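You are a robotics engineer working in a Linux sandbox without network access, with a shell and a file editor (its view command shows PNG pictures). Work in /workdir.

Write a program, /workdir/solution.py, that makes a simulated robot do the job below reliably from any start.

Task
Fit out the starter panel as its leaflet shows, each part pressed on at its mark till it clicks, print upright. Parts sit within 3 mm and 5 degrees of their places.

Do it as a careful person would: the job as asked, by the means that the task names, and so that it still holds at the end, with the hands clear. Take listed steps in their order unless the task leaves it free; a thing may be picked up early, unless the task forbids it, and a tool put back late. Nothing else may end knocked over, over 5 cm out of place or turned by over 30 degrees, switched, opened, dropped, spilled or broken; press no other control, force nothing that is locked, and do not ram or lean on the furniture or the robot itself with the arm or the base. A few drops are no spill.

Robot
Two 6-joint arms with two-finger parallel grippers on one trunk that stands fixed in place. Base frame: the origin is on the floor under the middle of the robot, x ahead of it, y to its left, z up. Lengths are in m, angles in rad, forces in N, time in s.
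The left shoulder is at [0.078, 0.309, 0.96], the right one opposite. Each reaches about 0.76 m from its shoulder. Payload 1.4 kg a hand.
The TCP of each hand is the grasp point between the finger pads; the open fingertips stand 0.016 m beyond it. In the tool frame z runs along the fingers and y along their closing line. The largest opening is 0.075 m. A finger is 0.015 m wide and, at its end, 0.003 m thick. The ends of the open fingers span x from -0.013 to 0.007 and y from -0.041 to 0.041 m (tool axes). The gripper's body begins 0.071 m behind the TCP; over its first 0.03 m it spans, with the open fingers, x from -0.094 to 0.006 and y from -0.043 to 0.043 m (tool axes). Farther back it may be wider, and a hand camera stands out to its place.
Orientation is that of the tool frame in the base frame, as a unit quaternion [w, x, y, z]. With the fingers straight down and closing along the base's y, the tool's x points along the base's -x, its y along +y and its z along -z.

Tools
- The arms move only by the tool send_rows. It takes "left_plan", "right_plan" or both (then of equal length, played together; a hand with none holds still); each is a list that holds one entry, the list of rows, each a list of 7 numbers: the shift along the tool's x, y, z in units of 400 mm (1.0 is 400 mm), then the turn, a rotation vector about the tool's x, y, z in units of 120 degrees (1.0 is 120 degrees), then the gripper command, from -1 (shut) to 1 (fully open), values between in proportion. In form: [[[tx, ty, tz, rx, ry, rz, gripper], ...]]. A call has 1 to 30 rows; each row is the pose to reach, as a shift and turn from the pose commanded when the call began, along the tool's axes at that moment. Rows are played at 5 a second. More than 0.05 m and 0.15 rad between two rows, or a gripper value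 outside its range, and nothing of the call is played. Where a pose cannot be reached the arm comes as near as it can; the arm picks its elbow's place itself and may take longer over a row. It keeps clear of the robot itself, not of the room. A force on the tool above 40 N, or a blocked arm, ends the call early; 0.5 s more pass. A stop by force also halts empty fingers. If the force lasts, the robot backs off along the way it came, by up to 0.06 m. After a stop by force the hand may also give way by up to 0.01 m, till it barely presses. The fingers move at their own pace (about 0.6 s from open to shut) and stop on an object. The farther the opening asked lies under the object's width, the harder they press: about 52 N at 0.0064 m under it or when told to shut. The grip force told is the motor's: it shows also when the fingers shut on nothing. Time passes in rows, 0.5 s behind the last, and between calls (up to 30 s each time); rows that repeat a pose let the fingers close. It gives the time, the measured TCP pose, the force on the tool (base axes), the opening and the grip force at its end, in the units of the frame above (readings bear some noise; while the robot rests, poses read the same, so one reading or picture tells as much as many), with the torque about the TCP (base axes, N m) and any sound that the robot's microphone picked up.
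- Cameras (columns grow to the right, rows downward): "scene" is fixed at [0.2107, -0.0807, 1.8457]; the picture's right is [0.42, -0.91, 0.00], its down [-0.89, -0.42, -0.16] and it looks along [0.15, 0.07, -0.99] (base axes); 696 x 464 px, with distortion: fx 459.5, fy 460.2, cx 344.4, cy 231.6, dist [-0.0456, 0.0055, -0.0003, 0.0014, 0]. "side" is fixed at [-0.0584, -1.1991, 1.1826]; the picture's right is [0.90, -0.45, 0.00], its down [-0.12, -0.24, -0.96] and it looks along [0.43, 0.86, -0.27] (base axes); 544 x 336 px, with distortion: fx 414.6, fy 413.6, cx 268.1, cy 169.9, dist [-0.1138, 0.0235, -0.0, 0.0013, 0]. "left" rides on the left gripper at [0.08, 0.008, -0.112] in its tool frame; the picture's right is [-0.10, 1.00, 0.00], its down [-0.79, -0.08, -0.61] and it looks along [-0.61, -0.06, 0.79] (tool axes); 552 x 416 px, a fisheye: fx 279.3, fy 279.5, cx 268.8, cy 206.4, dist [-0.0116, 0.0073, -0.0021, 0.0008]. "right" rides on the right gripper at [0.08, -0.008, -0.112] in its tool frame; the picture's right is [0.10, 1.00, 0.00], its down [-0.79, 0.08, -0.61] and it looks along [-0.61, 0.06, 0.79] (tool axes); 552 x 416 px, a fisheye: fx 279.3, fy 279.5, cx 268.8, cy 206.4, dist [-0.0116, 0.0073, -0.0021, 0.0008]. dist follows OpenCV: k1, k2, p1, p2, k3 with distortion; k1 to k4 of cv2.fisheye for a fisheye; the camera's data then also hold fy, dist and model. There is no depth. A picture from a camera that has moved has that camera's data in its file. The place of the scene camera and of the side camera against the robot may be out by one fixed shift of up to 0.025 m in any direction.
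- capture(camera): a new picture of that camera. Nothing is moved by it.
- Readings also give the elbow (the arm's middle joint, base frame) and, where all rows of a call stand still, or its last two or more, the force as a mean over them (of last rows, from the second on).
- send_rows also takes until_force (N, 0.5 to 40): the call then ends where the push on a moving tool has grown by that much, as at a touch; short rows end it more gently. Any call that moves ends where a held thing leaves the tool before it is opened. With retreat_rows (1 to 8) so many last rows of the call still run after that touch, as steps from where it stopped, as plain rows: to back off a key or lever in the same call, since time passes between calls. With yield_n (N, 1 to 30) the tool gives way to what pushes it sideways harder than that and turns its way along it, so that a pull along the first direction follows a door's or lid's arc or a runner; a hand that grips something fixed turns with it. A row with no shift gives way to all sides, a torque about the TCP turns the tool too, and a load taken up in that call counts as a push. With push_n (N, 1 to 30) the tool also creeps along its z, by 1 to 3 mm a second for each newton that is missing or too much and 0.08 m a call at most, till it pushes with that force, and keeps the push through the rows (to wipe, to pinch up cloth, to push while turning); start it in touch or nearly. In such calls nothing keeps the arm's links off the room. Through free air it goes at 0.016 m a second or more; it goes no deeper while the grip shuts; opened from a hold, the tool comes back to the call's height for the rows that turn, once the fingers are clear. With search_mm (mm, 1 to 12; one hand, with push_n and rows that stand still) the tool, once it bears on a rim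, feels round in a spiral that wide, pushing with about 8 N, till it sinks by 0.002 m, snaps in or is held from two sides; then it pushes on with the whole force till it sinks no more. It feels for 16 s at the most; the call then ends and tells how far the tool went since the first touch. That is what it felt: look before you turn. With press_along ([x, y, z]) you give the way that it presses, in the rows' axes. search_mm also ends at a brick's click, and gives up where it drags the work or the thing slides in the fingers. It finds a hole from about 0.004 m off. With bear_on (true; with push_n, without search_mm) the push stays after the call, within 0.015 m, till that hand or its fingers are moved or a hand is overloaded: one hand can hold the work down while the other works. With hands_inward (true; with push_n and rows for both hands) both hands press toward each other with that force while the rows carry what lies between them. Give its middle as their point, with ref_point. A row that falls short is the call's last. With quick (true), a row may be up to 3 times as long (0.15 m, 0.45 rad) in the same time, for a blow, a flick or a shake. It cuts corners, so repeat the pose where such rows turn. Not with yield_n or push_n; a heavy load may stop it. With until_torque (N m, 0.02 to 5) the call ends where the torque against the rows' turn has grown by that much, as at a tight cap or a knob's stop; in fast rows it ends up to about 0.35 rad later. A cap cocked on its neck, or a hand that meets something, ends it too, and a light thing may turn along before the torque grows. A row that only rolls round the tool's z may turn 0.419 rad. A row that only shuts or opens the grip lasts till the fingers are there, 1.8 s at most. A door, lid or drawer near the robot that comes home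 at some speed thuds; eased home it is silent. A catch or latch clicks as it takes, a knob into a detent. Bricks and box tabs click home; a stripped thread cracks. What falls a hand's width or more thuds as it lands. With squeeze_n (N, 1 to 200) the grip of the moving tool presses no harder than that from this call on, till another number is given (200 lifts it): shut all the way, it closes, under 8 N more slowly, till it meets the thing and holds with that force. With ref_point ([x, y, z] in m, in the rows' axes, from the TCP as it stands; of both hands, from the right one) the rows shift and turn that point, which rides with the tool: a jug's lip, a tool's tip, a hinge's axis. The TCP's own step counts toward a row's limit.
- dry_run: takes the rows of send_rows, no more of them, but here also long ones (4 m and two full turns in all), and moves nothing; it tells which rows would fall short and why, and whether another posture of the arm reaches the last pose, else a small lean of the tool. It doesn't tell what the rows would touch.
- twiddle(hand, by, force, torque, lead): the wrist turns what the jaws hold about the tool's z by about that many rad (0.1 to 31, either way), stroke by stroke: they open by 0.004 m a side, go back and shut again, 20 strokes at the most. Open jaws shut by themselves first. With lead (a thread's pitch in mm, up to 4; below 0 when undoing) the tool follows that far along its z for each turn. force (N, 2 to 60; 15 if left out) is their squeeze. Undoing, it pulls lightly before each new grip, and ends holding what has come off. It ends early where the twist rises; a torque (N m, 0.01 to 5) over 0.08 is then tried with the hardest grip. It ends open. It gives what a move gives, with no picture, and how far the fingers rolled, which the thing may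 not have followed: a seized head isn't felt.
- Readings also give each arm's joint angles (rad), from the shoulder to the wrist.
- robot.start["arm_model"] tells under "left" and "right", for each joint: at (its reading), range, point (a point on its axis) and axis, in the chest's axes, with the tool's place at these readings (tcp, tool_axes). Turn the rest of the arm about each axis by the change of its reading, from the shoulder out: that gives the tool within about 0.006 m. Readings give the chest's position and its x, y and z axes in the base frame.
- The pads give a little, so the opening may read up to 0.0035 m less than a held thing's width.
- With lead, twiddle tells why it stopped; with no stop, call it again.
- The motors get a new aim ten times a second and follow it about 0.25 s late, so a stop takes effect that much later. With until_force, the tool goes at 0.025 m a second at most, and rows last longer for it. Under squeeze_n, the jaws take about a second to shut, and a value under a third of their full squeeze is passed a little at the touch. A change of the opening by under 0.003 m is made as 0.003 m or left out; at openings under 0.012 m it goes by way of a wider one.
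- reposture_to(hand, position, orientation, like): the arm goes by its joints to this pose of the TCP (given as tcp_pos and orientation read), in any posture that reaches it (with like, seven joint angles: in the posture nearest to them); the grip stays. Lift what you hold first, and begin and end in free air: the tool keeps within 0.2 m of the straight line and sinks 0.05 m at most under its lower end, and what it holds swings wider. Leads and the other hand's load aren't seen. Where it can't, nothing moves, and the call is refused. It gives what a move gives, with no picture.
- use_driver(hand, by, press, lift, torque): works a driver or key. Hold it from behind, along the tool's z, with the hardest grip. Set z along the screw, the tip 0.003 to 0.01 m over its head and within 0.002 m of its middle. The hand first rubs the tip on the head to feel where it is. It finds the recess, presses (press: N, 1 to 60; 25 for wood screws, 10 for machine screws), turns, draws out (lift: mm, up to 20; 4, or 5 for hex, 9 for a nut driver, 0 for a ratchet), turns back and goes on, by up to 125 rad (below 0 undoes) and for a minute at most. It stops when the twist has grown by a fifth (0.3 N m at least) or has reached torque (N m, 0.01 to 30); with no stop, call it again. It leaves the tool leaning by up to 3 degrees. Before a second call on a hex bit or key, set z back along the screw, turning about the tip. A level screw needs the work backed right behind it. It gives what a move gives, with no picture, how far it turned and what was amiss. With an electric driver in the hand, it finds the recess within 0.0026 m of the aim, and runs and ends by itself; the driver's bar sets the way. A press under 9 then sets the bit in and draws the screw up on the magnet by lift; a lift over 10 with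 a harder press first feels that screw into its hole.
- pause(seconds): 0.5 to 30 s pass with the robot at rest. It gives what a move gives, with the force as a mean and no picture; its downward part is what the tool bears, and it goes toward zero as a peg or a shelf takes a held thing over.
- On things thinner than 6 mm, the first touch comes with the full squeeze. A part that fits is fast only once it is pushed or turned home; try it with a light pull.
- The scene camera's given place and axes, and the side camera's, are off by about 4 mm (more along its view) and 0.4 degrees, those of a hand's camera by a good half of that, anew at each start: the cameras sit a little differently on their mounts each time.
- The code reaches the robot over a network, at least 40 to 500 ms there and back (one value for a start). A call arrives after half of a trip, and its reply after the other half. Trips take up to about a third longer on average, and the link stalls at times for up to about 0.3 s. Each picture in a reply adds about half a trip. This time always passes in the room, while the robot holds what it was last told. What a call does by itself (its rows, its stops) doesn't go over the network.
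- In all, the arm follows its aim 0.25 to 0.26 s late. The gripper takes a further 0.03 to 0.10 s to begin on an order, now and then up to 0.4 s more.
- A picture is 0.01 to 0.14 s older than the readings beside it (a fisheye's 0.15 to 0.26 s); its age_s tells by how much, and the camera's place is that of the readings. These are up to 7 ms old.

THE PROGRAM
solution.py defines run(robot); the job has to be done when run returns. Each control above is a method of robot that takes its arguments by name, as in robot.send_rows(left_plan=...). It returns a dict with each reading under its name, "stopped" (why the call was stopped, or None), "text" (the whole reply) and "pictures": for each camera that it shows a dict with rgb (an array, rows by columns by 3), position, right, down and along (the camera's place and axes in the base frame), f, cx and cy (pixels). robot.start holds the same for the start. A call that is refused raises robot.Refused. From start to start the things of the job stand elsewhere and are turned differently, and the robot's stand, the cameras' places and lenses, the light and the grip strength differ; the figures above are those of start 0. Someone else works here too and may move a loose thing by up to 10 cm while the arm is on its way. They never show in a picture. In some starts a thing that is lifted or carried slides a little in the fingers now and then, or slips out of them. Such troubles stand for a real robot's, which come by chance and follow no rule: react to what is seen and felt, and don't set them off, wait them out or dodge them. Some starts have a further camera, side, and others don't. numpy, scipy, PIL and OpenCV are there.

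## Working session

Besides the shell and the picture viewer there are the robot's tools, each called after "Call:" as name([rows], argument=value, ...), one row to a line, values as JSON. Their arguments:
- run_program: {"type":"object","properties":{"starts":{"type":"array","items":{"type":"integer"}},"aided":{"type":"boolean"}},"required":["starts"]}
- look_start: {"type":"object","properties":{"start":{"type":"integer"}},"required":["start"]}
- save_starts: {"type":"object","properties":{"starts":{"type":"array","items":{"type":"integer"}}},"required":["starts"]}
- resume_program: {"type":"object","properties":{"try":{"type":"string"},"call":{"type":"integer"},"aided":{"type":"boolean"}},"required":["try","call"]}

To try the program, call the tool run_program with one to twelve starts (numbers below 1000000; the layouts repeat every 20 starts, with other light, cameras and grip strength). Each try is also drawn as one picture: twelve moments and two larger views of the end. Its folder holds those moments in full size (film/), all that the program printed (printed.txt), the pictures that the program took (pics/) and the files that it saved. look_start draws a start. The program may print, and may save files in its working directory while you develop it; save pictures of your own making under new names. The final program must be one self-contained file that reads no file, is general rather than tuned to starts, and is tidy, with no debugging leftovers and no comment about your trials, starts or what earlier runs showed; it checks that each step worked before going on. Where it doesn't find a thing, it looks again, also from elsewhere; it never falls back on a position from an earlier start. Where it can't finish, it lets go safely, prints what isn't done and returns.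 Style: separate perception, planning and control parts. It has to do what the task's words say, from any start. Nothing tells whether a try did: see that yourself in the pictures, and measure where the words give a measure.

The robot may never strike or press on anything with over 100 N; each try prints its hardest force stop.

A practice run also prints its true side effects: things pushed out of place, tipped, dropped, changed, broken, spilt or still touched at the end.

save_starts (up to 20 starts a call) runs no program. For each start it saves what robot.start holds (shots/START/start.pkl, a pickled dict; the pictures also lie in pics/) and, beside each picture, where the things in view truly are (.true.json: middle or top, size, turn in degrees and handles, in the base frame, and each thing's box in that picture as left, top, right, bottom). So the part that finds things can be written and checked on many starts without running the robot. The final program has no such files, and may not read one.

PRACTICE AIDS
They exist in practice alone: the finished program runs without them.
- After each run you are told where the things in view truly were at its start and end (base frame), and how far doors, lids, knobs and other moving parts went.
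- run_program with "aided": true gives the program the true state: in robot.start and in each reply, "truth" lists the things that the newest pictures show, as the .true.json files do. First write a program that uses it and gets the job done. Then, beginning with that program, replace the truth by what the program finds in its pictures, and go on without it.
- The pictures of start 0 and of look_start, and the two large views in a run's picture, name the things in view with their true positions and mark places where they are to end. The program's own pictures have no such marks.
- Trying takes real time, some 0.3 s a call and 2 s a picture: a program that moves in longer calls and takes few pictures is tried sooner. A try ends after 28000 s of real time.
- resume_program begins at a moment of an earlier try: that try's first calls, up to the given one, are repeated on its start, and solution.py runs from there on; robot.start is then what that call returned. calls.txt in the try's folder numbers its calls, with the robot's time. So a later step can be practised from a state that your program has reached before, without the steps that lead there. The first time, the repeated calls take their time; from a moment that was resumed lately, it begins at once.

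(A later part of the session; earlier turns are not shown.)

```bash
        """Go slowly and exactly to a nearby pose."""
        q = self.joints(tool)
        if np.abs(q - self.q).max() > 0.012:
            self.follow([q], 0.35)
        self.settle(q, point, tolerance)

    def push(self, q, point, force):
        """Aim for these readings, plus a force (world axes) on a point of the tool frame."""
        self.send([pressing_aims(self.calibration, q, point, force) + self.lead(0)] * 2, 0.3)

    def grip(self, opening):
        self.opening = opening
        self.send([self.q + self.lead(0)] * 5)
E
cat > src/l_skills.py <<'E'


# =============================================================================
# Control: looking, picking, setting down and pressing on
# =============================================================================

class Workcell:
    """Both arms and the scene.  One arm works at a time, while the other is parked."""

    def __init__(self, robot):
        self.robot, self.scene = robot, Scene()
        self.arms = {hand: Arm(robot, hand) for hand in HANDS}
        self.arm = self.arms["left"]
        self.load = self.hold = None

    @property
    def calibrations(self):
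        return {hand: arm.calibration for hand, arm in self.arms.items()}

    def planner(self):
        """A planner for the part in the hand."""
        return Planner(self.calibrations, self.scene.obstacles(self.load), self.load, self.hold)

    # ---- getting about

    def space(self, arm, wary=False):
        """What an arm has to keep clear of; `wary` adds all places where an unseen part may be."""
        return Space(arm.calibration, self.scene.obstacles(self.load) + [UNSURVEYED] * wary)

    def use(self, hand):
        if self.arm is not self.arms[hand]:
            self.park()
            self.arm = self.arms[hand]
        return self.arm

    def park(self):
        if np.abs(self.arm.q - PARKED).max() > 0.1:
            self.travel(PARKED)

    def travel(self, q, wary=False):
        arm = self.arm
        load = Body(self.load.shape, inverse(self.hold.grasp)) if self.load else None
        way = self.space(arm, wary).route(arm.q, q, max(arm.gap, arm.opening), load)
        if way is None:
            raise Setback(f"the {arm.hand} arm has no free way")
        arm.correction = pose()
        arm.follow(way, 0.7 if load else 1.0)

    def back_off(self):
        tool = self.arm.tool
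        self.arm.follow([self.arm.joints(shift(HOVER * way_out(tool)) @ tool)], 0.35)

    # ---- looking

    def look(self, free=True):
        """A picture from the working hand, placed in the world; `free` tells that the hand touches nothing."""
        arm, calibration = self.arm, self.arm.calibration
        arm.correction = pose()
        view = View(self.robot.capture(camera=arm.hand)["pictures"][arm.hand], arm.tool @ calibration.mount)
        view.block_hand(arm.tool, arm.gap)
        if self.load:
            self.load.T = arm.tool @ inverse(self.hold.grasp)
        note(before=view.T)
        fit = self.scene.register(view, (2 if free else 6) * calibration.doubt(arm.q))
        if fit and free:
            calibration.learn(arm.q, arm.drift, view.T, fit.information)
        arm.correction = view.T @ inverse(calibration.mount) @ inverse(arm.tool)
        note(look=(self, view))
        return view

    def look_at(self, point, distance, merit):
        """Look at a point from the viewpoint that a function of the readings and lines of sight rates best."""
        for extra in (0, 0.04, 0.08):
            q, sights = self.space(self.arm, True).viewpoints(np.array(point), distance + extra)
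            if len(q):
                self.arm.opening = FULL_GAP
                self.travel(q[merit(q, sights).argmax()], True)
                return [self.look()]
        return []

    def find_panel(self):
        """Park both arms and place the panel roughly, by the fixed camera."""
        mounts = {hand: inverse(arm.told) @ camera_pose(self.robot.start["pictures"][hand]) for hand, arm in self.arms.items()}
        for arm in self.arms.values():
            arm.follow([PARKED])
        picture = self.robot.capture(camera="scene")["pictures"]["scene"]
        base = inverse(pose(about(Z, -90), (0.45, 0, 0.74)))
        for search in ((0.25, np.arange(-0.1, 0.11, 0.05), range(-30, 31, 5), 12 * MM),
                       (0.03, np.arange(-0.04, 0.041, 0.01), range(-3, 4))):
            base = inverse(search_panel(View(picture, base @ camera_pose(picture)), *search)[1]) @ base
        for hand, arm in self.arms.items():
            arm.calibration = Calibration(arm.kinematics, base, mounts[hand])

    def calibrate(self, hand):
        """Look at the panel in postures as unlike each other as may be."""
        arm, postures, views = self.use(hand), [], []

        def merit(q, sights):
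            novelty = [np.linalg.norm((q - other) * (1, 1, 1, 1, 1, 0.6), axis=1) for other in postures]
            return -4 * sights[:, 2] + (np.min(novelty, 0) if postures else -0.3 * np.abs(q[:, 5]))

        for x, y, distance in ((0, 0, 0.36), (0.03, 0, 0.33)) + ((0.05, -0.03, 0.3),) * 3 + ((0.1, 0, 0.3),):
            views += self.look_at((arm.kinematics.sign * x, y, 0), distance, merit)
            postures.append(arm.q)
        return views

    def scan(self, hand, spots, distance=0.29):
        """Look down on each of these spots."""
        arm = self.use(hand)

        def merit(q, sights):
            return -6 * sights[:, 2] - 0.3 * np.abs(q - arm.q).max(1) - 0.5 * np.abs(arm.calibration.tool(q)[:, 0, 0])

        return [view for x, y in spots for view in self.look_at((x, y, 0), distance, merit)]

    def scan_side(self, hand):
        spots = [(0.18, 0.16), (0.19, 0.02), (0.19, -0.13), (0.29, -0.07), (0.29, 0.08), (0.38, 0.14), (0.39, 0), (0.38, -0.14)]
        return self.scan(hand, np.array(spots) * (self.arms[hand].kinematics.sign, 1))

    def start_up(self):
        """Find the panel, learn the arms' errors, and find the parts and the leaflet."""
        self.find_panel()
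        views = []
        for hand, calibration in self.calibrations.items():
            own = self.calibrate(hand) + self.scan_side(hand)
            calibration.fingertips = find_fingertips(own, calibration.mount)
            calibration.solve()
            views += own
        self.scene.revise(views, WHOLE_TABLE)
        self.scene.leaflet = find_leaflet(views)

    def search(self, point):
        """Look anew at the surroundings of a point, and at the whole table if a part stays missing."""
        note("  SEARCH", point * 1000, [k.name for k in self.scene.missing])
        ring = np.array([(0, 0), (0.06, 0.06), (0.06, -0.06), (-0.06, -0.06), (-0.06, 0.06)])
        hand = self.arm.hand if abs(point[0]) < 0.08 else HANDS[int(point[0] > 0)]
        views = self.scan(hand, point[:2] + ring, 0.27)
        self.scene.revise(views, point[:2] + np.outer(SIDES, (0.18, 0.18)), True)
        if self.scene.missing:
            views += self.scan(hand, 1.3 * ring + (0, -0.03)) + self.scan_side(hand) + self.scan_side(HANDS[hand == HANDS[0]])
            self.scene.revise(views, WHOLE_TABLE, True)

    def watch_load(self, free=True):
        """Look how the part lies in the hand, and where that is."""
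        view = self.look(free)
        seen = self.scene.track_load(view, self.arm.tool, self.load)
        if self.arm.gap < 3 * MM:
            raise Setback(f"the {self.load.kind.name} is no longer in the hand")
        self.hold = self.hold._replace(grasp=inverse(self.load.T) @ self.arm.tool)
        return view

    # ---- handling

    def pick(self, part, hold):
        arm = self.use(hold.hand)
        planned, up = part.T, way_out(part.T @ hold.reach)
        arm.opening = hold.opening
        self.travel(arm.calibration.joints(shift(HOVER * up) @ part.T @ hold.reach))
        for height in (14 * MM, 0):
            view = self.look()
            if not self.scene.confirm([view], part) or np.any(np.array(apart(planned, part.T)) > (8 * MM, 10)):
                raise Setback(f"the {part.kind.name} isn't where it was")
            if height and self.scene.strays(view, part.middle):
                raise Setback(f"a part near the {part.kind.name} isn't where it was")
            arm.steer(shift(height * up) @ part.T @ hold.reach, tolerance=1.5 * MM)
        arm.grip(0)
        note("   gap %.1f of %.1f" % (arm.gap * 1000, hold.width * 1000))
        if abs(arm.gap - hold.width) > 4 * MM:
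            arm.grip(hold.opening)
            self.back_off()
            raise Setback(f"the fingers didn't shut on the {part.kind.name} as they should")
        self.load, self.hold = part, hold
        self.back_off()
        self.watch_load()

    def bring(self, T, offset, tolerance):
        """Steer the held part to an offset (mm) from a pose and look; gives by how much it misses that."""
        goal = shift(np.array(offset) * MM) @ T
        self.arm.steer(goal @ self.hold.grasp, inverse(self.hold.grasp)[:3, 3], tolerance)
        self.watch_load()
        note("   at", to_twist(shift(-T[:3, 3]) @ self.load.T @ pose(T[:3, :3].T)) * 1000)
        return self.load.T[:3, 3] - goal[:3, 3]

    def let_go(self):
        self.arm.grip(self.arm.gap + JAW_ROOM)
        self.load = self.hold = None
        self.back_off()

    def set_down(self, T):
        arm, part = self.arm, self.load
        self.travel(arm.calibration.joints(shift(HOVER * Z) @ T @ self.hold.grasp))
        self.watch_load()
        self.bring(T, (0, 0, 6), 1.5 * MM)
        q = arm.joints(shift((BOARD_Z - part.corners[:, 2].min()) * Z) @ arm.tool)
        arm.send([q + arm.lead(np.sign(q - arm.q))] * 2, 0.15)
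        arm.push(q, PAD, -4 * Z)
        part.T = arm.tool @ inverse(self.hold.grasp)
        self.let_go()
        if not self.scene.confirm([self.look()], part):
            raise Setback(f"the {part.kind.name} didn't stay as it was set down")

    def press_on(self, seat):
        arm, part = self.arm, self.load
        self.travel(arm.calibration.joints(shift(10 * MM * X + HOVER * Z) @ seat @ self.hold.grasp))
        self.watch_load()
        self.bring(seat, (4, 0, 15), 1.5 * MM)
        arm.clicks = 0
        for aside in (0.3, 1.2, -0.6):
            for _ in range(3):
                miss = self.bring(seat, (aside, 0, 10), 0.7 * MM)
                if np.abs(miss[:2]).max() < 0.8 * MM:
                    break
            q, foot = arm.joints(shift(2 * MM * Z + aside * MM * X) @ seat @ self.hold.grasp), inverse(self.hold.grasp)[:3, 3]
            arm.send([q + arm.lead(np.clip((q - arm.q) / 0.002, -1, 1))] * 2, 0.15)
            arm.push(q, foot, -5 * Z)
            self.watch_load(False)
            note("   touch", to_twist(shift(-seat[:3, 3]) @ self.load.T @ pose(seat[:3, :3].T)) * 1000)
            for force in np.arange(12, HARDEST_PRESS + 1, 4):
                if not arm.clicks:
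                    arm.push(q, foot, -force * Z)
                    note("F", force, end=" ")
            arm.push(q, foot, -2 * Z)
            self.watch_load(False)
            note("   pressed", arm.clicks, to_twist(shift(-seat[:3, 3]) @ self.load.T @ pose(seat[:3, :3].T)) * 1000)
            if arm.clicks:
                break
        else:
            raise Setback(f"the {part.kind.name} didn't click")
        part.seated = True
        self.let_go()
        self.scene.confirm([self.look()], part)
        note("   SEATED", part.kind.name, to_twist(shift(-seat[:3, 3]) @ part.T @ pose(seat[:3, :3].T)) * 1000)

    def carry_out(self, move, seat):
        """Pick a part up and take it where it goes best as it really lies in the hand."""
        self.pick(move.part, move.hold)
        move = self.planner().aside() if seat is None or not move.part.print_known else self.planner().towards(seat)
        note("   then", move.pressing, "%.1f" % move.cost, move.destination[:3, 3] * 1000, "z", (move.destination @ self.hold.grasp)[:3, 2])
        if np.isinf(move.cost):
            raise Setback(f"the {move.part.kind.name} lies badly in the hand")
        (self.press_on if move.pressing else self.set_down)(move.destination)

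    def free_hand(self):
        """Set down what the hand holds, or note that it has lost it."""
        if self.load and self.arm.gap < 3 * MM:
            self.scene.parts.remove(self.load)
            self.load = self.hold = None
        elif self.load:
            self.back_off()
            self.watch_load()
            self.set_down(self.planner().aside().destination)


# =============================================================================
# The job
# =============================================================================

def do_step(cell, step):
    """Fit one part of the leaflet; tells whether it is on."""
    kind, seat = STEPS[step]
    spared, doubtful = [], None
    for _ in range(12):
        move = None
        try:
            cell.free_hand()
            if doubtful is not None or not any(part.kind is kind for part in cell.scene.loose):
                cell.search(np.zeros(3) if doubtful is None else doubtful)
                doubtful = None
            if not any(part.kind is kind for part in cell.scene.loose):
                return False
            move = plan_step(cell.calibrations, cell.scene, step, spared)
            if move is None:
                return False
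            note(move=(step, move))
            spared.append(move.part)
            cell.carry_out(move, seat if move.part.kind is kind else None)
        except Setback as setback:
            print(f"Step {step + 1}: {setback}.")
            note("  SETBACK", setback)
            doubtful = move.part.middle if move and not cell.load else cell.arm.tool[:3, 3]
        if move and move.part.seated:
            return True
    return False


def run(robot):
    cell = Workcell(robot)
    cell.start_up()
    for step in range(len(STEPS)):
        if not do_step(cell, step):
            note("FAILED", step)
    cell.park()
E
cat > dev/y0.py <<'E'

# ---- dev
import pickle,time,sys
np.set_printoptions(suppress=True,linewidth=200,precision=1)
cv2.setNumThreads(1)
OUT=open('out.txt','w'); LOGF=open('log.pkl','wb'); CUR={}; N=[0]; CELL=[None]
def flush():
    if CUR: pickle.dump(dict(CUR),LOGF); LOGF.flush(); CUR.clear()
def note(*a,end='\n',look=None,move=None,**k):
    if a: print(*a,file=OUT,flush=True,end=end)
    CUR.update(k)
    if look:
        c,v=look; a=c.arm; CELL[0]=c
        CUR.update(T=v.T,tool=a.tool,q=a.q,drift=a.drift,gap=a.gap,match=v.match,parts=[(p.kind.name,p.T,p.seated,p.facing) for p in c.scene.parts],load=c.scene.parts.index(c.load) if c.load else None,leaflet=c.scene.leaflet and c.scene.leaflet.T,
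                   cal={h:(x.values,x.base,x.mount) for h,x in c.calibrations.items()})
        if c.scene.parts or v.match<.45: note('    #%d m%.2f e%.1f'%(N[0],v.match,1000*np.linalg.norm(apply(v.T,[0,0,.15])-apply(CUR['before'],[0,0,.15]))),end='')
    if move:
        s,m=move; note('STEP',s,m.part.kind.name,m.hold.hand,'press' if m.pressing else 'down','cost %.1f'%m.cost,'at',m.part.middle*1000,'up',m.part.T[2,:3],'z',(m.part.T@m.hold.reach)[:3,2],'pad',apply(m.hold.grasp,PAD)*1000,'y',m.hold.grasp[:3,1],'#',N[0],'cpu %.0f'%time.process_time())
class Rec:
    def __init__(s,r): s.r=r; s.start=r.start; s.Refused=r.Refused
    def __getattr__(s,n):
        def f(**k):
            flush(); N[0]+=1; rep=getattr(s.r,n)(**k); r=dict(rep); r.pop('text',0)
            if n=='capture':
                p=dict(r['pictures'][k['camera']]); p['rgb']=cv2.imencode('.jpg',np.asarray(p['rgb']),[1,97,cv2.IMWRITE_JPEG_SAMPLING_FACTOR,0x111111])[1]; r['pictures']=p
            CUR.update(n=N[0],kind=n,rep=r,cam=k.get('camera'),held=CELL[0] and CELL[0].load and CELL[0].load.kind.name)
            odd={x:rep[x] for x in rep if x not in s.start and x!='truth' and 'mean' not in x and 'allow' not in x}
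            if n!='capture' and (odd or rep.get('stopped')): note('   !!',N[0],odd,rep.get('stopped'))
            return rep
        return f
_run=run
def run(robot):
    CUR.update(n=0,kind='start',rep={k:v for k,v in robot.start.items() if k!='pictures'})
    try: _run(Rec(robot))
    except Exception:
        import traceback; note(traceback.format_exc())
    finally: flush(); note('END calls',N[0],'cpu %.0f'%time.process_time())
E
cat > dev/build.sh <<'E'
#!/bin/bash
cd /workdir; cat src/[a-z]_*.py > dev/lib.py; (cat dev/lib.py; echo; echo "def note(*a,**k): pass") > dev/libn.py
E
bash dev/mk.sh y0; sed -i 's/from lib import/from libn import/' tmp/sv.py
cat > tmp/p1.py <<'E'
from sv import *
def lean(T): return np.degrees(np.arctan2(-T[2,0],-T[2,2]))
for n in sys.argv[1:]:
    C,lT,P=pickle.load(open(f'tmp/w_{n}.pkl','rb')); S=Scene(); S.parts=[Part(KIND[k],T) for k,T in P]; S.leaflet=Body(LEAFLET,lT); t0=time.time(); out=[]
    for p in S.parts: p.facing=5
    for step,(kind,seat) in enumerate(STEPS):
        o=''; sp=[]
        for i in range(7):
            m=plan_step(C,S,step,sp)
            if not m: o+=' FAIL'; part=[p for p in S.loose if p.kind is kind][0]; break
            part=m.part; sp.append(part); k=part.kind
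            o+=' '+k.name[:2]+k.name[-1]+('^' if part.T[2,2]>.8 else '_')+'%s%.0f(%d>%d)'%(m.hold.hand[0].upper(),m.cost,lean(part.T@m.hold.grasp),lean(m.destination@m.hold.grasp))+'~'*(not np.allclose(m.hold.reach,m.hold.grasp)); part.T=m.destination
            if m.pressing: break
        part.T=seat; part.seated=True; out.append(o)
    print(n,'%.0fs'%(time.time()-t0),' |'.join(out),flush=True)
E
(python tmp/p1.py 20 23 37 > tmp/o1.txt 2>&1 &  python tmp/p1.py 22 27 > tmp/o2.txt 2>&1; wait); cat tmp/o1.txt tmp/o2.txt; df -h /workdir | tail -1
```

```text
20 64s  wir_L25(34>44)~ wir_L14(15>15) wir_R10(45>-44) | nar^L11(44>45) | nar^L12(0>0) nar^R8(37>37) | tir^L11(0>0) tir^R8(37>37) | ret^L14(16>14) ret^R11(37>37) ret^R4(-7>-7) | enp^R5(-7>-7) | cor^L3(0>0) | ovy^R4(14>15) | grl_R11(53>-37) | grl_R13(0>0) grl_R9(45>-45) | grl_R11(46>-45) | bll_R12(0>0) bll_R8(45>-45) | grl_R12(0>0) grl_R8(45>-45) | enp_R13(-13>0) enp_R9(45>-45) | cok^R3(7>7) | ory_R12(22>22) ory_R7(29>-60) | dur^R6(22>22)
23 56s  wir_L9(42>-37) wir^L3(0>0) | nar^L4(-7>-7) | nar^L4(-7>-7) | tir_L12(-31>59) tir^L3(0>0) | ret^L3(-7>-7) | enp_R13(45>-45) enp^R6(22>22) | cor^L3(0>0) | grl_R10(-14>-15) ovy^R4(14>15) | grl^L4(0>0) | grl_R11(46>-45) grl^L3(0>0) | FAIL | bll_R14(1>0) bll_R9(-37>52) | grl_R13(0>0) grl_R9(-37>52) | enp_R14(-4>0) enp_R9(-37>52) | cok^R4(15>22) | ory_L9(46>-45) ory^L3(0>0) | dur^L5(-7>-7)
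37 42s  wir_L15(8>15) wir_L10(52>-37) wir^L3(0>0) | nar^L4(0>0) | nar^L4(0>0) | tir_L13(-4>0) tir_L9(22>-67) tir^L4(0>0) | ret^L4(8>7) | enp_R13(-36>52) enp^R5(15>15) | grl_R10(0>0) cor^L3(0>0) | ovy^R4(7>7) | grl^R7(0>0) grl^L5(-7>-7) | grl^R5(22>22) | grl_L12(52>-37) grl^L3(0>0) | bll_R13(-7>-7) bll_R9(-37>52) | grl_R13(-15>-15) grl_R9(-37>52) | enp_R15(-2>0) enp_R9(-37>52) | cok^R4(15>15) | ory_R12(-1>0) ory_R8(-37>52) | dur^L5(-7>-7)
22 61s  wir_R17(38>44) wir_R10(-30>59) | nar^L5(14>15) | nar^L5(22>22) | tir^L5(22>22) | ret^R8(30>29) | enp_R17(-9>-7) enp_R12(45>-45) enp^R5(0>0) | cor^L3(0>0) | ovy^R4(0>0) | grl^R7(0>0) grl^L4(0>0) | grl^R5(22>22) | grl^R4(7>7) | enp_R12(-21>-22) bll^R3(7>7) | grl_R8(42>-45) | enp_R9(45>-45) | cok^R3(0>0) | ory_R8(31>-60) | dur^L5(7>7)
27 103s  wir_L10(49>-37) wir^L3(0>0) | nar^L4(0>0) | nar^L4(0>0) | tir_L12(-1>0) tir_L9(22>-67) tir^L3(0>0) | ret^L3(0>0) | enp_R17(-2>0) enp_L11(45>-45) enp^L4(7>7) | grl_L11(-22>-22) cor^L3(0>0) | ovy_R9(29>-59) ovy^L3(0>0) | grl_L14(0>0) grl_L10(52>-37) | grl_R14(-14>-15) grl_L10(45>-45) grl^L3(0>0) | grl_L14(-16>-15) grl_L10(45>-45) grl^L3(0>0) | bll_R9(-25>52) | grl_L10(42>-45) grl^L3(0>0) | enp_L18(1>0)~ enp_L10(45>-45) enp^L3(0>0) | cok^R4(22>22) | ory_R10(-33>60) | dur^L5(-7>-7)
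/dev/vda        252G  3.9G   78G   5% /
```

Call:
run_program(starts=[4,20,22,37], aided=true)

```text
start 4: the program ran to its end; ended at 6602 s after 5373 calls; force stops 10, the hardest at 76 N; side effects: none; picture: runs/010_start4/film.png
truly, at the start (base frame, m): wide breaker middle [0.458, 0.19, 0.766], turned -90.0 degrees; narrow breaker middle [0.458, 0.325, 0.766], turned -90.0 degrees; narrow breaker middle [0.338, 0.325, 0.766], turned -90.0 degrees; blue timer middle [0.436, 0.4, 0.736], turned 90.0 degrees; relay socket middle [0.323, 0.408, 0.733], turned -83.0 degrees; end stop middle [0.253, -0.22, 0.734], turned -81.0 degrees; rail contactor middle [0.338, 0.185, 0.768], turned -90.0 degrees; overload relay middle [0.473, -0.18, 0.765], turned -90.0 degrees; grey terminal middle [0.383, -0.165, 0.75], turned -90.0 degrees; grey terminal middle [0.383, -0.265, 0.75], turned -90.0 degrees; grey terminal middle [0.231, -0.172, 0.735], turned 147.0 degrees; blue terminal middle [0.286, -0.375, 0.734], turned -90.0 degrees; green terminal middle [0.319, -0.159, 0.735], turned -66.0 degrees; end stop middle [0.243, -0.269, 0.734], turned -117.0 degrees; orange relay middle [0.485, -0.407, 0.73], turned -62.0 degrees; black contact block middle [0.473, -0.258, 0.745], turned -90.0 degrees
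truly, at the end (base frame, m): wide breaker middle [0.465, 0.061, 0.774], turned -90.0 degrees; narrow breaker middle [0.465, 0.025, 0.774], turned -90.0 degrees; narrow breaker middle [0.314, -0.253, 0.738], turned -82.0 degrees; blue timer middle [0.289, -0.179, 0.744], turned 11.0 degrees; relay socket middle [0.465, -0.038, 0.752], turned -91.0 degrees; end stop middle [0.224, -0.21, 0.734], turned 39.0 degrees; rail contactor middle [0.321, 0.063, 0.776], turned -90.0 degrees; overload relay middle [0.473, -0.177, 0.765], turned -90.0 degrees; grey terminal middle [0.321, -0.011, 0.758], turned -91.0 degrees; grey terminal middle [0.321, -0.029, 0.758], turned -89.0 degrees; grey terminal middle [0.22, -0.166, 0.735], turned 166.0 degrees; blue terminal middle [0.321, -0.049, 0.758], turned -90.0 degrees; green terminal middle [0.345, -0.128, 0.735], turned -6.0 degrees; end stop middle [0.342, -0.195, 0.734], turned 137.0 degrees; orange relay middle [0.392, -0.178, 0.749], turned -70.0 degrees; black contact block middle [0.321, 0.063, 0.827], turned 90.0 degrees
terminal didn't click.
Step 11: the grey terminal didn't click.
Step 11: the grey terminal didn't stay as it was set down.
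Step 12: the blue terminal didn't click.
Step 13: the green terminal isn't where it was.
Step 13: the green terminal isn't where it was.
Step 13: the green terminal isn't where it was.
Step 13: the green terminal isn't where it was.
Step 13: the green terminal isn't where it was.
Step 13: the green terminal isn't where it was.
Step 13: the green terminal isn't where it was.
Step 13: the green terminal isn't where it was.
Step 13: the green terminal isn't where it was.
Step 13: the green terminal isn't where it was.
Step 13: the green terminal isn't where it was.
Step 13: the green terminal isn't where it was.
Step 14: the end stop isn't where it was.
Step 14: the end stop isn't where it was.
Step 14: the end stop isn't where it was.
Step 14: the end stop isn't where it was.
Step 14: the end stop isn't where it was.
Step 14: the end stop isn't where it was.
Step 14: the end stop isn't where it was.
Step 14: the end stop isn't where it was.
Step 14: the end stop isn't where it was.
Step 14: the end stop isn't where it was.
Step 14: the end stop isn't where it was.
Step 14: the end stop isn't where it was.
Step 15: the contact block didn't click.
Step 16: the right arm fell short: stopped in row 2 (right hand): the force on the tool passed its limit at 45 N (the readings are from after the stop); the commanded pose is now the measured one.
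Step 16: the orange relay didn't click.
Step 16: the orange relay didn't click.
Step 16: the orange relay didn't click.
Step 16: the orange relay didn't click.
Step 16: the orange relay didn't click.
Step 16: the orange relay didn't click.
Step 16: the orange relay didn't click.
Step 16: the orange relay didn't click.
Step 16: the orange relay didn't click.
Step 16: the orange relay didn't click.
Step 17: the duct cover didn't click.
Step 17: the duct cover didn't click.
Step 17: the duct cover didn't click.
Step 17: the duct cover didn't click.
Step 17: the duct cover didn't click.
Step 17: the left arm fell short: stopped in row 6 (left hand): the force on the tool passed its limit at 40 N (the readings are from after the stop); the commanded pose is now the measured one.
Step 17: the left arm fell short: stopped in row 2 (left hand): the force on the tool passed its limit at 42 N (the readings are from after the stop); the commanded pose is now the measured one.
Step 17: the duct cover didn't click.

start 20: the program ran to its end; ended at 5940 s after 4012 calls; force stops 22, the hardest at 43 N; side effects: none; picture: runs/010_start20/film.png
truly, at the start (base frame, m): wide breaker middle [0.648, 0.147, 0.752], turned 0.0 degrees; narrow breaker middle [0.558, 0.275, 0.766], turned -90.0 degrees; narrow breaker middle [0.438, 0.275, 0.766], turned -90.0 degrees; blue timer middle [0.558, 0.218, 0.764], turned -90.0 degrees; relay socket middle [0.417, 0.317, 0.744], turned 99.0 degrees; end stop middle [0.441, -0.429, 0.732], turned -90.0 degrees; rail contactor middle [0.438, 0.135, 0.768], turned -90.0 degrees; overload relay middle [0.573, -0.23, 0.765], turned -90.0 degrees; grey terminal middle [0.325, -0.218, 0.735], turned 109.0 degrees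; grey terminal middle [0.492, -0.205, 0.735], turned 113.0 degrees; grey terminal middle [0.414, -0.208, 0.735], turned 19.0 degrees; blue terminal middle [0.355, -0.363, 0.735], turned 0.0 degrees; green terminal middle [0.347, -0.292, 0.735], turned 0.0 degrees; end stop middle [0.398, -0.315, 0.745], turned -90.0 degrees; orange relay middle [0.611, -0.31, 0.739], turned -18.0 degrees; black contact block middle [0.523, -0.463, 0.736], turned -7.0 degrees
truly, at the end (base frame, m): wide breaker middle [0.565, 0.011, 0.774], turned -90.0 degrees; narrow breaker middle [0.565, -0.024, 0.774], turned -90.0 degrees; narrow breaker middle [0.565, -0.042, 0.774], turned -90.0 degrees; blue timer middle [0.565, -0.062, 0.772], turned -90.0 degrees; relay socket middle [0.565, -0.088, 0.752], turned 90.0 degrees; end stop middle [0.42, -0.119, 0.76], turned 86.0 degrees; rail contactor middle [0.421, 0.015, 0.776], turned -90.0 degrees; overload relay middle [0.461, -0.297, 0.765], turned -127.0 degrees; grey terminal middle [0.421, -0.063, 0.759], turned -90.0 degrees; grey terminal middle [0.542, -0.192, 0.735], turned -126.0 degrees; grey terminal middle [0.415, -0.205, 0.735], turned 13.0 degrees; blue terminal middle [0.421, -0.083, 0.758], turned 89.0 degrees; green terminal middle [0.422, -0.096, 0.761], turned 89.0 degrees; end stop middle [0.565, -0.108, 0.754], turned -90.0 degrees; orange relay middle [0.565, -0.086, 0.782], turned -90.0 degrees; black contact block middle [0.421, 0.015, 0.827], turned 90.0 degrees
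the tool passed its limit at 42 N (the readings are from after the stop); the commanded pose is now the measured one.
Step 9: the right arm fell short: stopped in row 2 (right hand): the force on the tool passed its limit at 41 N (the readings are from after the stop); the commanded pose is now the measured one.
Step 9: the right arm fell short: stopped in row 2 (right hand): the force on the tool passed its limit at 42 N (the readings are from after the stop); the commanded pose is now the measured one.
Step 9: the right arm fell short: stopped in row 2 (right hand): the force on the tool passed its limit at 42 N (the readings are from after the stop); the commanded pose is now the measured one.
Step 9: the right arm fell short: stopped in row 2 (right hand): the force on the tool passed its limit at 42 N (the readings are from after the stop); the commanded pose is now the measured one.
Step 9: the right arm fell short: stopped in row 2 (right hand): the force on the tool passed its limit at 40 N (the readings are from after the stop); the commanded pose is now the measured one.
Step 10: the overload relay didn't stay as it was set down.
Step 10: the grey terminal didn't click.
Step 11: the grey terminal didn't click.
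Step 11: the grey terminal didn't click.
Step 11: the grey terminal didn't click.
Step 12: the blue terminal didn't click.
Step 12: the blue terminal didn't click.
Step 12: the blue terminal didn't stay as it was set down.
Step 12: the blue terminal isn't where it was.
Step 13: the green terminal isn't where it was.
Step 13: the green terminal didn't click.
Step 13: the right arm fell short: stopped in row 7 (right hand): the held thing left the tool; the commanded pose is now the measured one.
Step 13: the green terminal didn't click.
Step 14: the right arm fell short: stopped in row 5 (right hand): the force on the tool passed its limit at 40 N (the readings are from after the stop); the commanded pose is now the measured one.
Step 14: the end stop didn't click.
Step 14: the end stop didn't stay as it was set down.
Step 14: the end stop isn't where it was.
Step 15: the contact block isn't where it was.
Step 16: the orange relay isn't where it was.
Step 16: the orange relay isn't where it was.
Step 16: the orange relay isn't where it was.
Step 16: the orange relay isn't where it was.
Step 16: the orange relay didn't click.
Step 16: the orange relay didn't click.
Step 16: the orange relay didn't click.
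Step 17: the duct cover didn't click.

start 22: the program ran to its end; ended at 9571 s after 6821 calls; force stops 30, the hardest at 50 N; side effects: none; picture: runs/010_start22/film.png
truly, at the start (base frame, m): wide breaker middle [0.552, 0.113, 0.752], turned 0.0 degrees; narrow breaker middle [0.458, 0.275, 0.766], turned -90.0 degrees; narrow breaker middle [0.338, 0.275, 0.766], turned -90.0 degrees; blue timer middle [0.458, 0.218, 0.764], turned -90.0 degrees; relay socket middle [0.338, 0.212, 0.744], turned -90.0 degrees; end stop middle [0.243, -0.357, 0.734], turned 106.0 degrees; rail contactor middle [0.338, 0.135, 0.768], turned -90.0 degrees; overload relay middle [0.473, -0.23, 0.765], turned -90.0 degrees; grey terminal middle [0.383, -0.215, 0.75], turned -90.0 degrees; grey terminal middle [0.383, -0.315, 0.75], turned -90.0 degrees; grey terminal middle [0.298, -0.215, 0.75], turned -90.0 degrees; blue terminal middle [0.383, -0.365, 0.75], turned -90.0 degrees; green terminal middle [0.26, -0.267, 0.735], turned -65.0 degrees; end stop middle [0.222, -0.158, 0.734], turned 176.0 degrees; orange relay middle [0.469, -0.422, 0.739], turned -93.0 degrees; black contact block middle [0.392, -0.455, 0.736], turned -77.0 degrees
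truly, at the end (base frame, m): wide breaker middle [0.558, -0.124, 0.755], turned 177.0 degrees; narrow breaker middle [0.367, -0.27, 0.766], turned 95.0 degrees; narrow breaker middle [0.465, 0.003, 0.766], turned -88.0 degrees; blue timer middle [0.369, 0.091, 0.74], turned 110.0 degrees; relay socket middle [0.336, 0.219, 0.742], turned 68.0 degrees; end stop middle [0.321, -0.129, 0.754], turned 91.0 degrees; rail contactor middle [0.322, 0.007, 0.776], turned -90.0 degrees; overload relay middle [0.472, -0.216, 0.765], turned -80.0 degrees; grey terminal middle [0.386, -0.217, 0.75], turned -90.0 degrees; grey terminal middle [0.412, -0.328, 0.75], turned -81.0 degrees; grey terminal middle [0.301, -0.217, 0.75], turned -90.0 degrees; blue terminal middle [0.32, -0.105, 0.759], turned -92.0 degrees; green terminal middle [0.316, 0.163, 0.75], turned -51.0 degrees; end stop middle [0.225, -0.16, 0.734], turned 178.0 degrees; orange relay middle [0.361, -0.378, 0.749], turned -100.0 degrees; black contact block middle [0.322, 0.007, 0.827], turned 90.0 degrees
minal isn't where it was.
Step 10: the grey terminal isn't where it was.
Step 10: the grey terminal isn't where it was.
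Step 10: the grey terminal isn't where it was.
Step 10: the grey terminal isn't where it was.
Step 10: the grey terminal isn't where it was.
Step 10: the grey terminal isn't where it was.
Step 10: the grey terminal isn't where it was.
Step 10: the grey terminal isn't where it was.
Step 10: the grey terminal isn't where it was.
Step 10: the grey terminal isn't where it was.
Step 10: the grey terminal isn't where it was.
Step 10: the grey terminal isn't where it was.
Step 11: the grey terminal isn't where it was.
Step 11: the grey terminal isn't where it was.
Step 11: the grey terminal isn't where it was.
Step 11: the grey terminal isn't where it was.
Step 11: the grey terminal isn't where it was.
Step 11: the grey terminal isn't where it was.
Step 11: the grey terminal isn't where it was.
Step 11: the grey terminal isn't where it was.
Step 11: the grey terminal isn't where it was.
Step 11: the grey terminal isn't where it was.
Step 11: the grey terminal isn't where it was.
Step 11: the grey terminal isn't where it was.
Step 13: the green terminal didn't click.
Step 13: the green terminal didn't stay as it was set down.
Step 13: the green terminal isn't where it was.
Step 13: the right arm fell short: stopped in row 2 (right hand): the force on the tool passed its limit at 42 N (the readings are from after the stop); the commanded pose is now the measured one.
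Step 13: the green terminal didn't stay as it was set down.
Step 13: the right arm fell short: stopped in row 2 (right hand): the force on the tool passed its limit at 50 N (the readings are from after the stop); the commanded pose is now the measured one.
Step 13: the green terminal didn't stay as it was set down.
Step 13: the right arm fell short: stopped in row 7 (right hand): the held thing left the tool; the commanded pose is now the measured one.
Step 13: the green terminal didn't click.
Step 14: the green terminal didn't stay as it was set down.
Step 16: the orange relay didn't click.
Step 16: the orange relay didn't click.
Step 16: the orange relay didn't click.
Step 16: the orange relay didn't click.
Step 16: the orange relay didn't click.
Step 16: the orange relay didn't click.
Step 16: the orange relay didn't click.
Step 16: the orange relay didn't click.
Step 16: the orange relay didn't click.
Step 16: the orange relay didn't click.
Step 16: the orange relay didn't click.

start 37: the program ran to its end; ended at 8261 s after 5619 calls; force stops 9, the hardest at 67 N; side effects: none; picture: runs/010_start37/film.png
truly, at the start (base frame, m): wide breaker middle [0.557, 0.226, 0.752], turned 0.0 degrees; narrow breaker middle [0.458, 0.375, 0.766], turned -90.0 degrees; narrow breaker middle [0.338, 0.375, 0.766], turned -90.0 degrees; blue timer middle [0.471, 0.45, 0.736], turned 90.0 degrees; relay socket middle [0.338, 0.312, 0.744], turned -90.0 degrees; end stop middle [0.223, -0.005, 0.734], turned -17.0 degrees; rail contactor middle [0.338, 0.235, 0.768], turned -90.0 degrees; overload relay middle [0.473, -0.13, 0.765], turned -90.0 degrees; grey terminal middle [0.383, -0.115, 0.75], turned -90.0 degrees; grey terminal middle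 [0.383, -0.215, 0.75], turned -90.0 degrees; grey terminal middle [0.228, 0.099, 0.735], turned 119.0 degrees; blue terminal middle [0.233, -0.101, 0.735], turned -95.0 degrees; green terminal middle [0.242, -0.21, 0.735], turned 116.0 degrees; end stop middle [0.261, -0.288, 0.734], turned 0.0 degrees; orange relay middle [0.423, -0.352, 0.73], turned 72.0 degrees; black contact block middle [0.51, -0.204, 0.745], turned 170.0 degrees
truly, at the end (base frame, m): wide breaker middle [0.354, -0.151, 0.766], turned -77.0 degrees; narrow breaker middle [0.466, 0.059, 0.774], turned -91.0 degrees; narrow breaker middle [0.466, 0.077, 0.774], turned -91.0 degrees; blue timer middle [0.465, 0.039, 0.772], turned -91.0 degrees; relay socket middle [0.465, 0.012, 0.752], turned 89.0 degrees; end stop middle [0.224, -0.002, 0.734], turned -20.0 degrees; rail contactor middle [0.322, 0.115, 0.776], turned -90.0 degrees; overload relay middle [0.412, -0.096, 0.772], turned -105.0 degrees; grey terminal middle [0.433, -0.1, 0.735], turned 93.0 degrees; grey terminal middle [0.364, -0.212, 0.735], turned 162.0 degrees; grey terminal middle [0.229, 0.103, 0.735], turned 149.0 degrees; blue terminal middle [0.425, -0.238, 0.735], turned 162.0 degrees; green terminal middle [0.305, -0.237, 0.75], turned -80.0 degrees; end stop middle [0.288, -0.069, 0.738], turned -90.0 degrees; orange relay middle [0.23, -0.223, 0.739], turned -10.0 degrees; black contact block middle [0.255, -0.145, 0.745], turned 1.0 degrees
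 was.
Step 11: the grey terminal isn't where it was.
Step 11: the grey terminal isn't where it was.
Step 11: the grey terminal isn't where it was.
Step 11: the grey terminal isn't where it was.
Step 12: the right arm fell short: stopped in row 2 (right hand): the force on the tool passed its limit at 67 N (the readings are from after the stop); the commanded pose is now the measured one.
Step 12: the blue terminal didn't stay as it was set down.
Step 12: the blue terminal didn't click.
Step 12: the blue terminal didn't stay as it was set down.
Step 12: the blue terminal isn't where it was.
Step 12: the blue terminal isn't where it was.
Step 12: the blue terminal isn't where it was.
Step 13: the green terminal isn't where it was.
Step 13: the green terminal isn't where it was.
Step 13: the green terminal isn't where it was.
Step 13: the green terminal isn't where it was.
Step 13: the green terminal isn't where it was.
Step 14: the grey terminal isn't where it was.
Step 15: the contact block didn't click.
Step 15: the contact block didn't stay as it was set down.
Step 15: the contact block didn't click.
Step 15: the contact block didn't stay as it was set down.
Step 15: the contact block didn't click.
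Step 15: the contact block didn't stay as it was set down.
Step 15: the contact block isn't where it was.
Step 15: the contact block isn't where it was.
Step 15: the contact block isn't where it was.
Step 15: the contact block isn't where it was.
Step 15: the contact block isn't where it was.
Step 15: the contact block isn't where it was.
Step 16: the orange relay isn't where it was.
Step 16: the orange relay isn't where it was.
Step 16: the orange relay isn't where it was.
Step 16: the orange relay isn't where it was.
Step 16: the orange relay isn't where it was.
Step 16: the orange relay isn't where it was.
Step 16: the orange relay isn't where it was.
Step 16: the orange relay isn't where it was.
Step 16: the orange relay isn't where it was.
Step 16: the orange relay isn't where it was.
Step 16: the orange relay isn't where it was.
Step 17: the duct cover didn't click.
Step 17: the duct cover didn't click.
Step 17: the duct cover didn't click.
Step 17: the duct cover didn't click.
Step 17: the duct cover isn't where it was.
Step 17: the duct cover didn't click.
Step 17: the duct cover didn't click.
Step 17: the left arm fell short: out of reach.
Step 17: the duct cover didn't click.
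Step 17: the duct cover didn't click.
Step 17: the duct cover didn't click.
```

```bash
cd /workdir && tail -1 runs/010_*/out.txt 2>/dev/null; head -120 runs/010_start4/out.txt | cut -c1-220
```

```text
STEP 0 wide breaker left press cost 3.0 at [-190.2   65.1   28.8] up [0. 0. 1.] z [ 0.  0. -1.] pad [ 0.   0.  56.6] y [0. 1. 0.] # 71 cpu 28
    #74 m0.81 e1.2      confirm wide breaker 0.59 moved 0.8 0.5
4.2 8.2 6.6 1.6 0.7     #80 m0.77 e1.2      confirm wide breaker 0.38 moved 1.0 1.1
1.0    gap 44.8 of 44.6
    #84 m0.79 e1.2      load ['0.78'] [-3.3 -0.4  1.2 13.  -7.2 14.9]
   then True 2.3 [-57.8  72.    0.4] z [-0.  0. -1.]
    #86 m0.84 e2.5      load ['0.75'] [-2.2 -0.7  1.2 -0.7 -7.4  6. ]
4.7 2.8 1.6 3.3 1.9 2.5     #94 m0.79 e1.0      load ['0.70'] [-0.4  0.5  0.4 -4.   9.1 -2.5]
   at [ 2.9  1.5 15.8 -0.3  9.4  4.3]
4.3 1.9 3.0 5.3 2.6 4.2     #102 m0.76 e1.1      load ['0.69'] [  0.3   0.2   1.   -4.4 -17.3   0. ]
   at [ 0.7 -0.   6.3  6.3 -5.1 -1.5]
    #105 m0.76 e1.1      load ['0.68'] [ 0.8  0.3 -0.1 -0.9  5.8  2.1]
   touch [ 0.8 -0.1  5.5 -1.2  1.   0.3]
F 12.0 F 16.0 F 20.0    !! 109 {'heard': 'snap'} None
F 24.0     #111 m0.77 e1.3      load ['0.75'] [ 0.4  0.3  1.1 -2.6  9.5  3. ]
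   pressed 1 [ 0.2  0.1 -0.7  2.7  6.5  1.6]
    #114 m0.83 e1.6      confirm wide breaker 0.57 moved 0.2 0.4
   SEATED wide breaker [-0.1  0.2 -0.9  2.5  9.4 -4.4]
STEP 1 narrow breaker left press cost 4.0 at [-325.7   65.    29.5] up [-0.  0.  1.] z [ 0.1  0.  -1. ] pad [ 0.   0.  56.6] y [0. 1. 0.] # 114 cpu 30
    #116 m0.75 e1.9      confirm narrow breaker 0.51 moved 1.7 0.4
2.1 2.2 1.1     #120 m0.82 e1.9      confirm narrow breaker 0.41 moved 0.7 0.4
3.7 3.5 3.0 0.7    gap 44.5 of 44.6
    #127 m0.71 e1.7      load ['0.79'] [ 3.3  0.4 -0.3 -9.6 -7.3  0.2]
   then True 2.8 [-22.   72.    0.4] z [ 0.1 -0.  -1. ]
    #129 m0.83 e2.9      load ['0.68'] [-0.  -2.6  0.6  8.3  0.2  0.2]
7.4 2.1 4.1 1.3     #134 m0.75 e0.6      load ['0.68'] [ 0.6  0.2 -0.5 -3.1  7.   0.8]
   at [ 3.2  1.9 15.3  0.4 12.4  6.2]
2.0 1.5 3.1 2.1 2.7 1.9     #142 m0.75 e0.5      load ['0.70'] [-0.2 -0.   0.1  3.3  4.6 -1.1]
   at [ 0.1 -1.5  8.6 -2.2  9.5 -8.1]
2.0 5.1 4.2 2.1 2.0 1.5     #149 m0.76 e1.3      load ['0.66'] [  1.3  -0.1  -0.8  -6.8 -10.8  -4.7]
   at [-1.2 -0.6 10.3  6.5  0.7  8.2]
5.4 3.1 2.3 1.3 0.8 0.5     #156 m0.75 e0.4      load ['0.69'] [-0.6 -0.2  0.9 -1.1 -3.9 -0.5]
   at [ 1.2  0.1 10.6  5.  -7.5 -1.7]
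    #159 m0.75 e1.3      load ['0.69'] [-0.3  0.4 -0.7 -0.5 -7.4  3.9]
   touch [  3.9   2.6   6.8   4.7 -14.8  -7.6]
F 12.0 F 16.0 F 20.0 F 24.0 F 28.0 F 32.0     #167 m0.75 e0.8      load ['0.69'] [ 0.6 -0.1 -0.3 -1.1  4.9 -1.1]
   pressed 0 [  3.8   2.6   6.8   3.5 -12.6  -8.6]
1.1 2.4 2.1 3.2 3.0 1.7     #175 m0.76 e0.5      load ['0.68'] [ 0.2 -0.3  0.5 -1.  12.2  2.4]
   at [ 3.6  3.6 11.8  5.8 -0.3 -6.8]
3.0 3.3 2.7 2.7 1.2 0.8     #183 m0.75 e0.5      load ['0.73'] [ 0.2  0.1  0.7  3.5 -5.9 -4.2]
   at [  0.3  -2.8   7.7 -15.9   5.1   5.2]
3.7 1.5 1.9 2.0 1.0 2.3     #191 m0.75 e1.0      load ['0.67'] [-0.  -0.4  0.9  1.9  0.4 -3. ]
   at [ 0.1 -1.5  8.7 -4.2 -0.2  4.5]
    #194 m0.75 e1.0      load ['0.71'] [-0.4  0.4  0.2  0.9  6.4  3.7]
   touch [ 2.  -0.8  4.6 -5.6  3.5 -3.3]
F 12.0    !! 196 {'heard': 'snap'} None
F 16.0     #198 m0.75 e0.2      load ['0.71'] [ 0.2  0.1 -0.2  0.5  8.3  4.1]
   pressed 1 [ 1.3 -0.9 -1.  -7.1 12.1 -5.3]
    #201 m0.84 e1.3      confirm narrow breaker 0.49 moved 1.0 0.2
   SEATED narrow breaker [ 1.2 -0.6 -2.  -5.4 14.1 -8.5]
STEP 2 narrow breaker left press cost 4.3 at [-325.6  -55.2   29.4] up [-0.  0.  1.] z [ 0.1  0.  -1. ] pad [ 0.   0.  56.6] y [0. 1. 0.] # 201 cpu 34
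    #203 m0.77 e1.7      confirm narrow breaker 0.50 moved 1.2 0.3
5.5 7.1 5.1 1.9 1.1     #209 m0.86 e2.5      confirm narrow breaker 0.37 moved 1.6 0.2
3.8 3.1 2.8 2.3 2.4 1.9    gap 44.5 of 44.6
    #219 m0.76 e2.0      load ['0.84'] [ 1.4  0.2 -0.  -2.1 -1.4  0.1]
   then True 3.3 [-3.8 72.   0.4] z [ 0.1 -0.  -1. ]
    #221 m0.79 e2.0      load ['0.68'] [-0.2 -1.8  0.1  6.6 -3.9  2.5]
8.5 3.9 3.9 3.9 8.4 2.5     #229 m0.78 e1.0      load ['0.67'] [ 1.1 -0.5  0.2 -1.3 26.  -2.4]
   at [-0.4 -0.2 14.1 -1.1 28.3  1.1]
4.5 4.1 2.4 2.5 1.9 1.2     #237 m0.75 e0.8      load ['0.69'] [  1.    0.2   0.2  -1.5 -26.2  -3.9]
   at [  2.2   1.2  10.7   9.3 -21.4   3.5]
11.0 2.9 2.9 2.7 2.9 1.4     #245 m0.75 e0.9      load ['0.68'] [ 0.6  0.2  0.2 -2.  15.1  3.3]
   at [ 1.2  1.3 13.6  6.4 -0.9 -2.6]
4.1 1.5 1.0 3.3 2.6 4.9     #252 m0.76 e1.0      load ['0.64'] [ -0.    0.2   0.2   5.  -15.7  -0.1]
   at [  1.1  -1.9   9.8  -8.4 -11.8   0. ]
    #255 m0.76 e2.1      load ['0.65'] [-0.2  0.7 -0.6  2.5  3.8  3. ]
   touch [ 1.7 -1.3  4.8 -9.4 -3.2 -5.7]
F 12.0    !! 257 {'heard': 'snap'} None
F 16.0     #259 m0.78 e1.2      load ['0.65'] [-0.3  0.6  0.4  3.2 11.3 -3.7]
   pressed 1 [  1.9  -1.9  -2.7 -17.6  12.   -5.8]
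    #262 m0.84 e1.3      confirm narrow breaker 0.45 moved 3.2 0.8
   SEATED narrow breaker [ -0.6  -0.5  -1.  -11.3  13.7   5.8]
STEP 3 timer left down cost 8.5 at [-401.5   43.9   -0.7] up [ 1.   0.1 -0. ] z [ 0.1 -0.  -1. ] pad [ 0.   0.  56.6] y [ 0. -1. -0.] # 262 cpu 36
    #264 m0.76 e1.5      confirm timer 0.78 moved 0.6 0.9
3.5 1.8 2.0 1.3     #269 m0.92 e0.8      confirm timer 0.80 moved 0.5 0.7
1.2    gap 44.5 of 44.6
    #273 m0.77 e1.5      load ['0.84'] [ -1.2   1.2   0.3  -2.  -10.4  -4.5]
   then False 7.7 [-254.5  -17.6    3.1] z [ 0. -0. -1.]
    #275 m0.96 e1.5      load ['0.88'] [ 1.1  0.4  0.9 -3.5  2.5  1.2]
3.7 2.2 2.6 1.7 0.9     #281 m0.98 e1.0      load ['0.89'] [ 0.7  0.1  0.6 -2.8  2.7  0. ]
   at [ 0.4 -0.7  6.4 -1.   0.2  8.8]
    #286 m0.97 e1.4      confirm timer 0.80 moved 1.5 0.9
STEP 3 timer left down cost 8.3 at [-284.5    0.8    2.9] up [ 1.  0. -0.] z [ 0.4 -0.2 -0.9] pad [ 0.   0.  56.6] y [ 0. -1. -0.] # 286 cpu 38
    #288 m0.70 e1.4      confirm timer 0.67 moved 0.3 1.5
1.1     #290 m0.74 e1.9      confirm timer 0.64 moved 0.2 0.8
2.5 2.4 2.4 2.4 2.1 1.8    gap 44.5 of 44.6
    #300 m0.74 e0.9      load ['0.86'] [ -0.5  -0.6   1.5  -3.9 -10.5   3.8]
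   then False 10.3 [225.  -60.   -7.8] z [ 0.7  0.5 -0.5]
    #304 m0.82 e1.7      load ['0.75'] [ 1.3 -0.5  1.   4.8 -5.4  0.9]
6.5 2.2 5.9 2.5 1.5 1.5     #311 m0.92 e1.3      load ['0.75'] [ 0.7  0.7  0.9 -0.6  5.3  7.2]
   at [-0.2  1.1  6.9  2.7 10.5 -2.1]
    #316 m0.75 e0.6      confirm timer 0.37 moved 1.7 1.1
STEP 3 timer right press cost 4.0 at [224.9 -60.   27.8] up [-0. -0.  1.] z [ 0.1  0.1 -1. ] pad [ 0.   0.  56.6] y [ 0. -1. -0.] # 316 cpu 40
    #320 m0.86 e1.5      confirm timer 0.58 moved 1.3 0.4
2.8 1.3     #323 m0.84 e0.6      confirm timer 0.53 moved 0.3 0.3
0.4    gap 44.5 of 44.6
    #327 m0.86 e0.8      load ['0.83'] [ 0.9  1.   1.   1.6 -2.5  1.4]
   then True 3.1 [16.7 72.   0.4] z [-0.1 -0.  -1. ]
    #330 m0.88 e1.1      load ['0.80'] [ 0.8 -0.8 -0.6  5.2  0.6 -1.2]
4.6 1.8 1.7 1.0     #335 m0.84 e1.4      load ['0.83'] [ 1.  -0.6  0.6  1.9  0.4 -0.2]
   at [ 4.1  0.5 14.8 -7.5  3.   0.6]
3.5 3.0 1.1 0.8 0.8 0.8     #343 m0.84 e1.6      load ['0.82'] [ 1.1 -0.5  0.9 -0.7  0.1 -0. ]
   at [ 1.2 -0.4  9.5 -7.8 11.9  3.8]
4.8 1.2 0.7 1.1 1.5 2.4     #351 m0.84 e0.6      load ['0.83'] [ 0.2 -0.3  0.5  0.5 -0.5 -2.8]
   at [-0.6 -0.1 11.8 -5.7 12.1  2.5]
2.3 3.6 6.8 1.1 2.0 0.8     #359 m0.84 e1.0      load ['0.82'] [ 0.8 -0.4  0.5 -0.7  0.8  0.9]
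   at [ 0.3  0.2 10.4 -4.3  8.4 -7.6]
    #362 m0.83 e1.2      load ['0.84'] [ 0.7 -0.6 -0.8  2.5 -2.4  0.7]
   touch [ 2.   0.5  7.8 -1.   4.8 -5.8]
F 12.0 F 16.0 F 20.0 F 24.0 F 28.0 F 32.0     #370 m0.83 e1.9      load ['0.83'] [ 1.7 -1.  -0.3  2.2  1.5  1.4]
   pressed 0 [ 5.2 -0.3  0.3 -8.  -2.5  1. ]
4.2 2.5 2.0 1.6 1.4 3.4     #378 m0.84 e0.8      load ['0.84'] [ 0.5 -0.3  0.6  0.9  3.3  1.4]
   at [ 1.8  0.4  8.5 -3.8 -0.4 -5.7]
    #381 m0.84 e1.2      load ['0.83'] [ 0.3 -0.6 -1.   3.6  0.7 -1.5]
   touch [ 3.9  0.5  5.2  4.1 -3.9  1.9]
F 12.0 F 16.0 F 20.0 F 24.0 F 28.0 F 32.0     #389 m0.83 e2.4      load ['0.83'] [ 1.5 -1.6 -1.   6.3 -1.6  0.4]
   pressed 0 [ 4.8 -0.2  0.1 -2.8  1.3  0.3]
4.1 1.9 2.0 1.5 1.5 1.6     #397 m0.84 e2.1      load ['0.82'] [ 1.8 -0.8  0.7  0.3  6.   2.5]
   at [ 0.3 -0.4  9.3 -4.9  2.7 -4.9]
1.2 5.7 2.5 2.2 1.1 1.2     #404 m0.83 e1.7      load ['0.82'] [ 1.1 -1.  -0.5  1.8  1.4  0.2]
```

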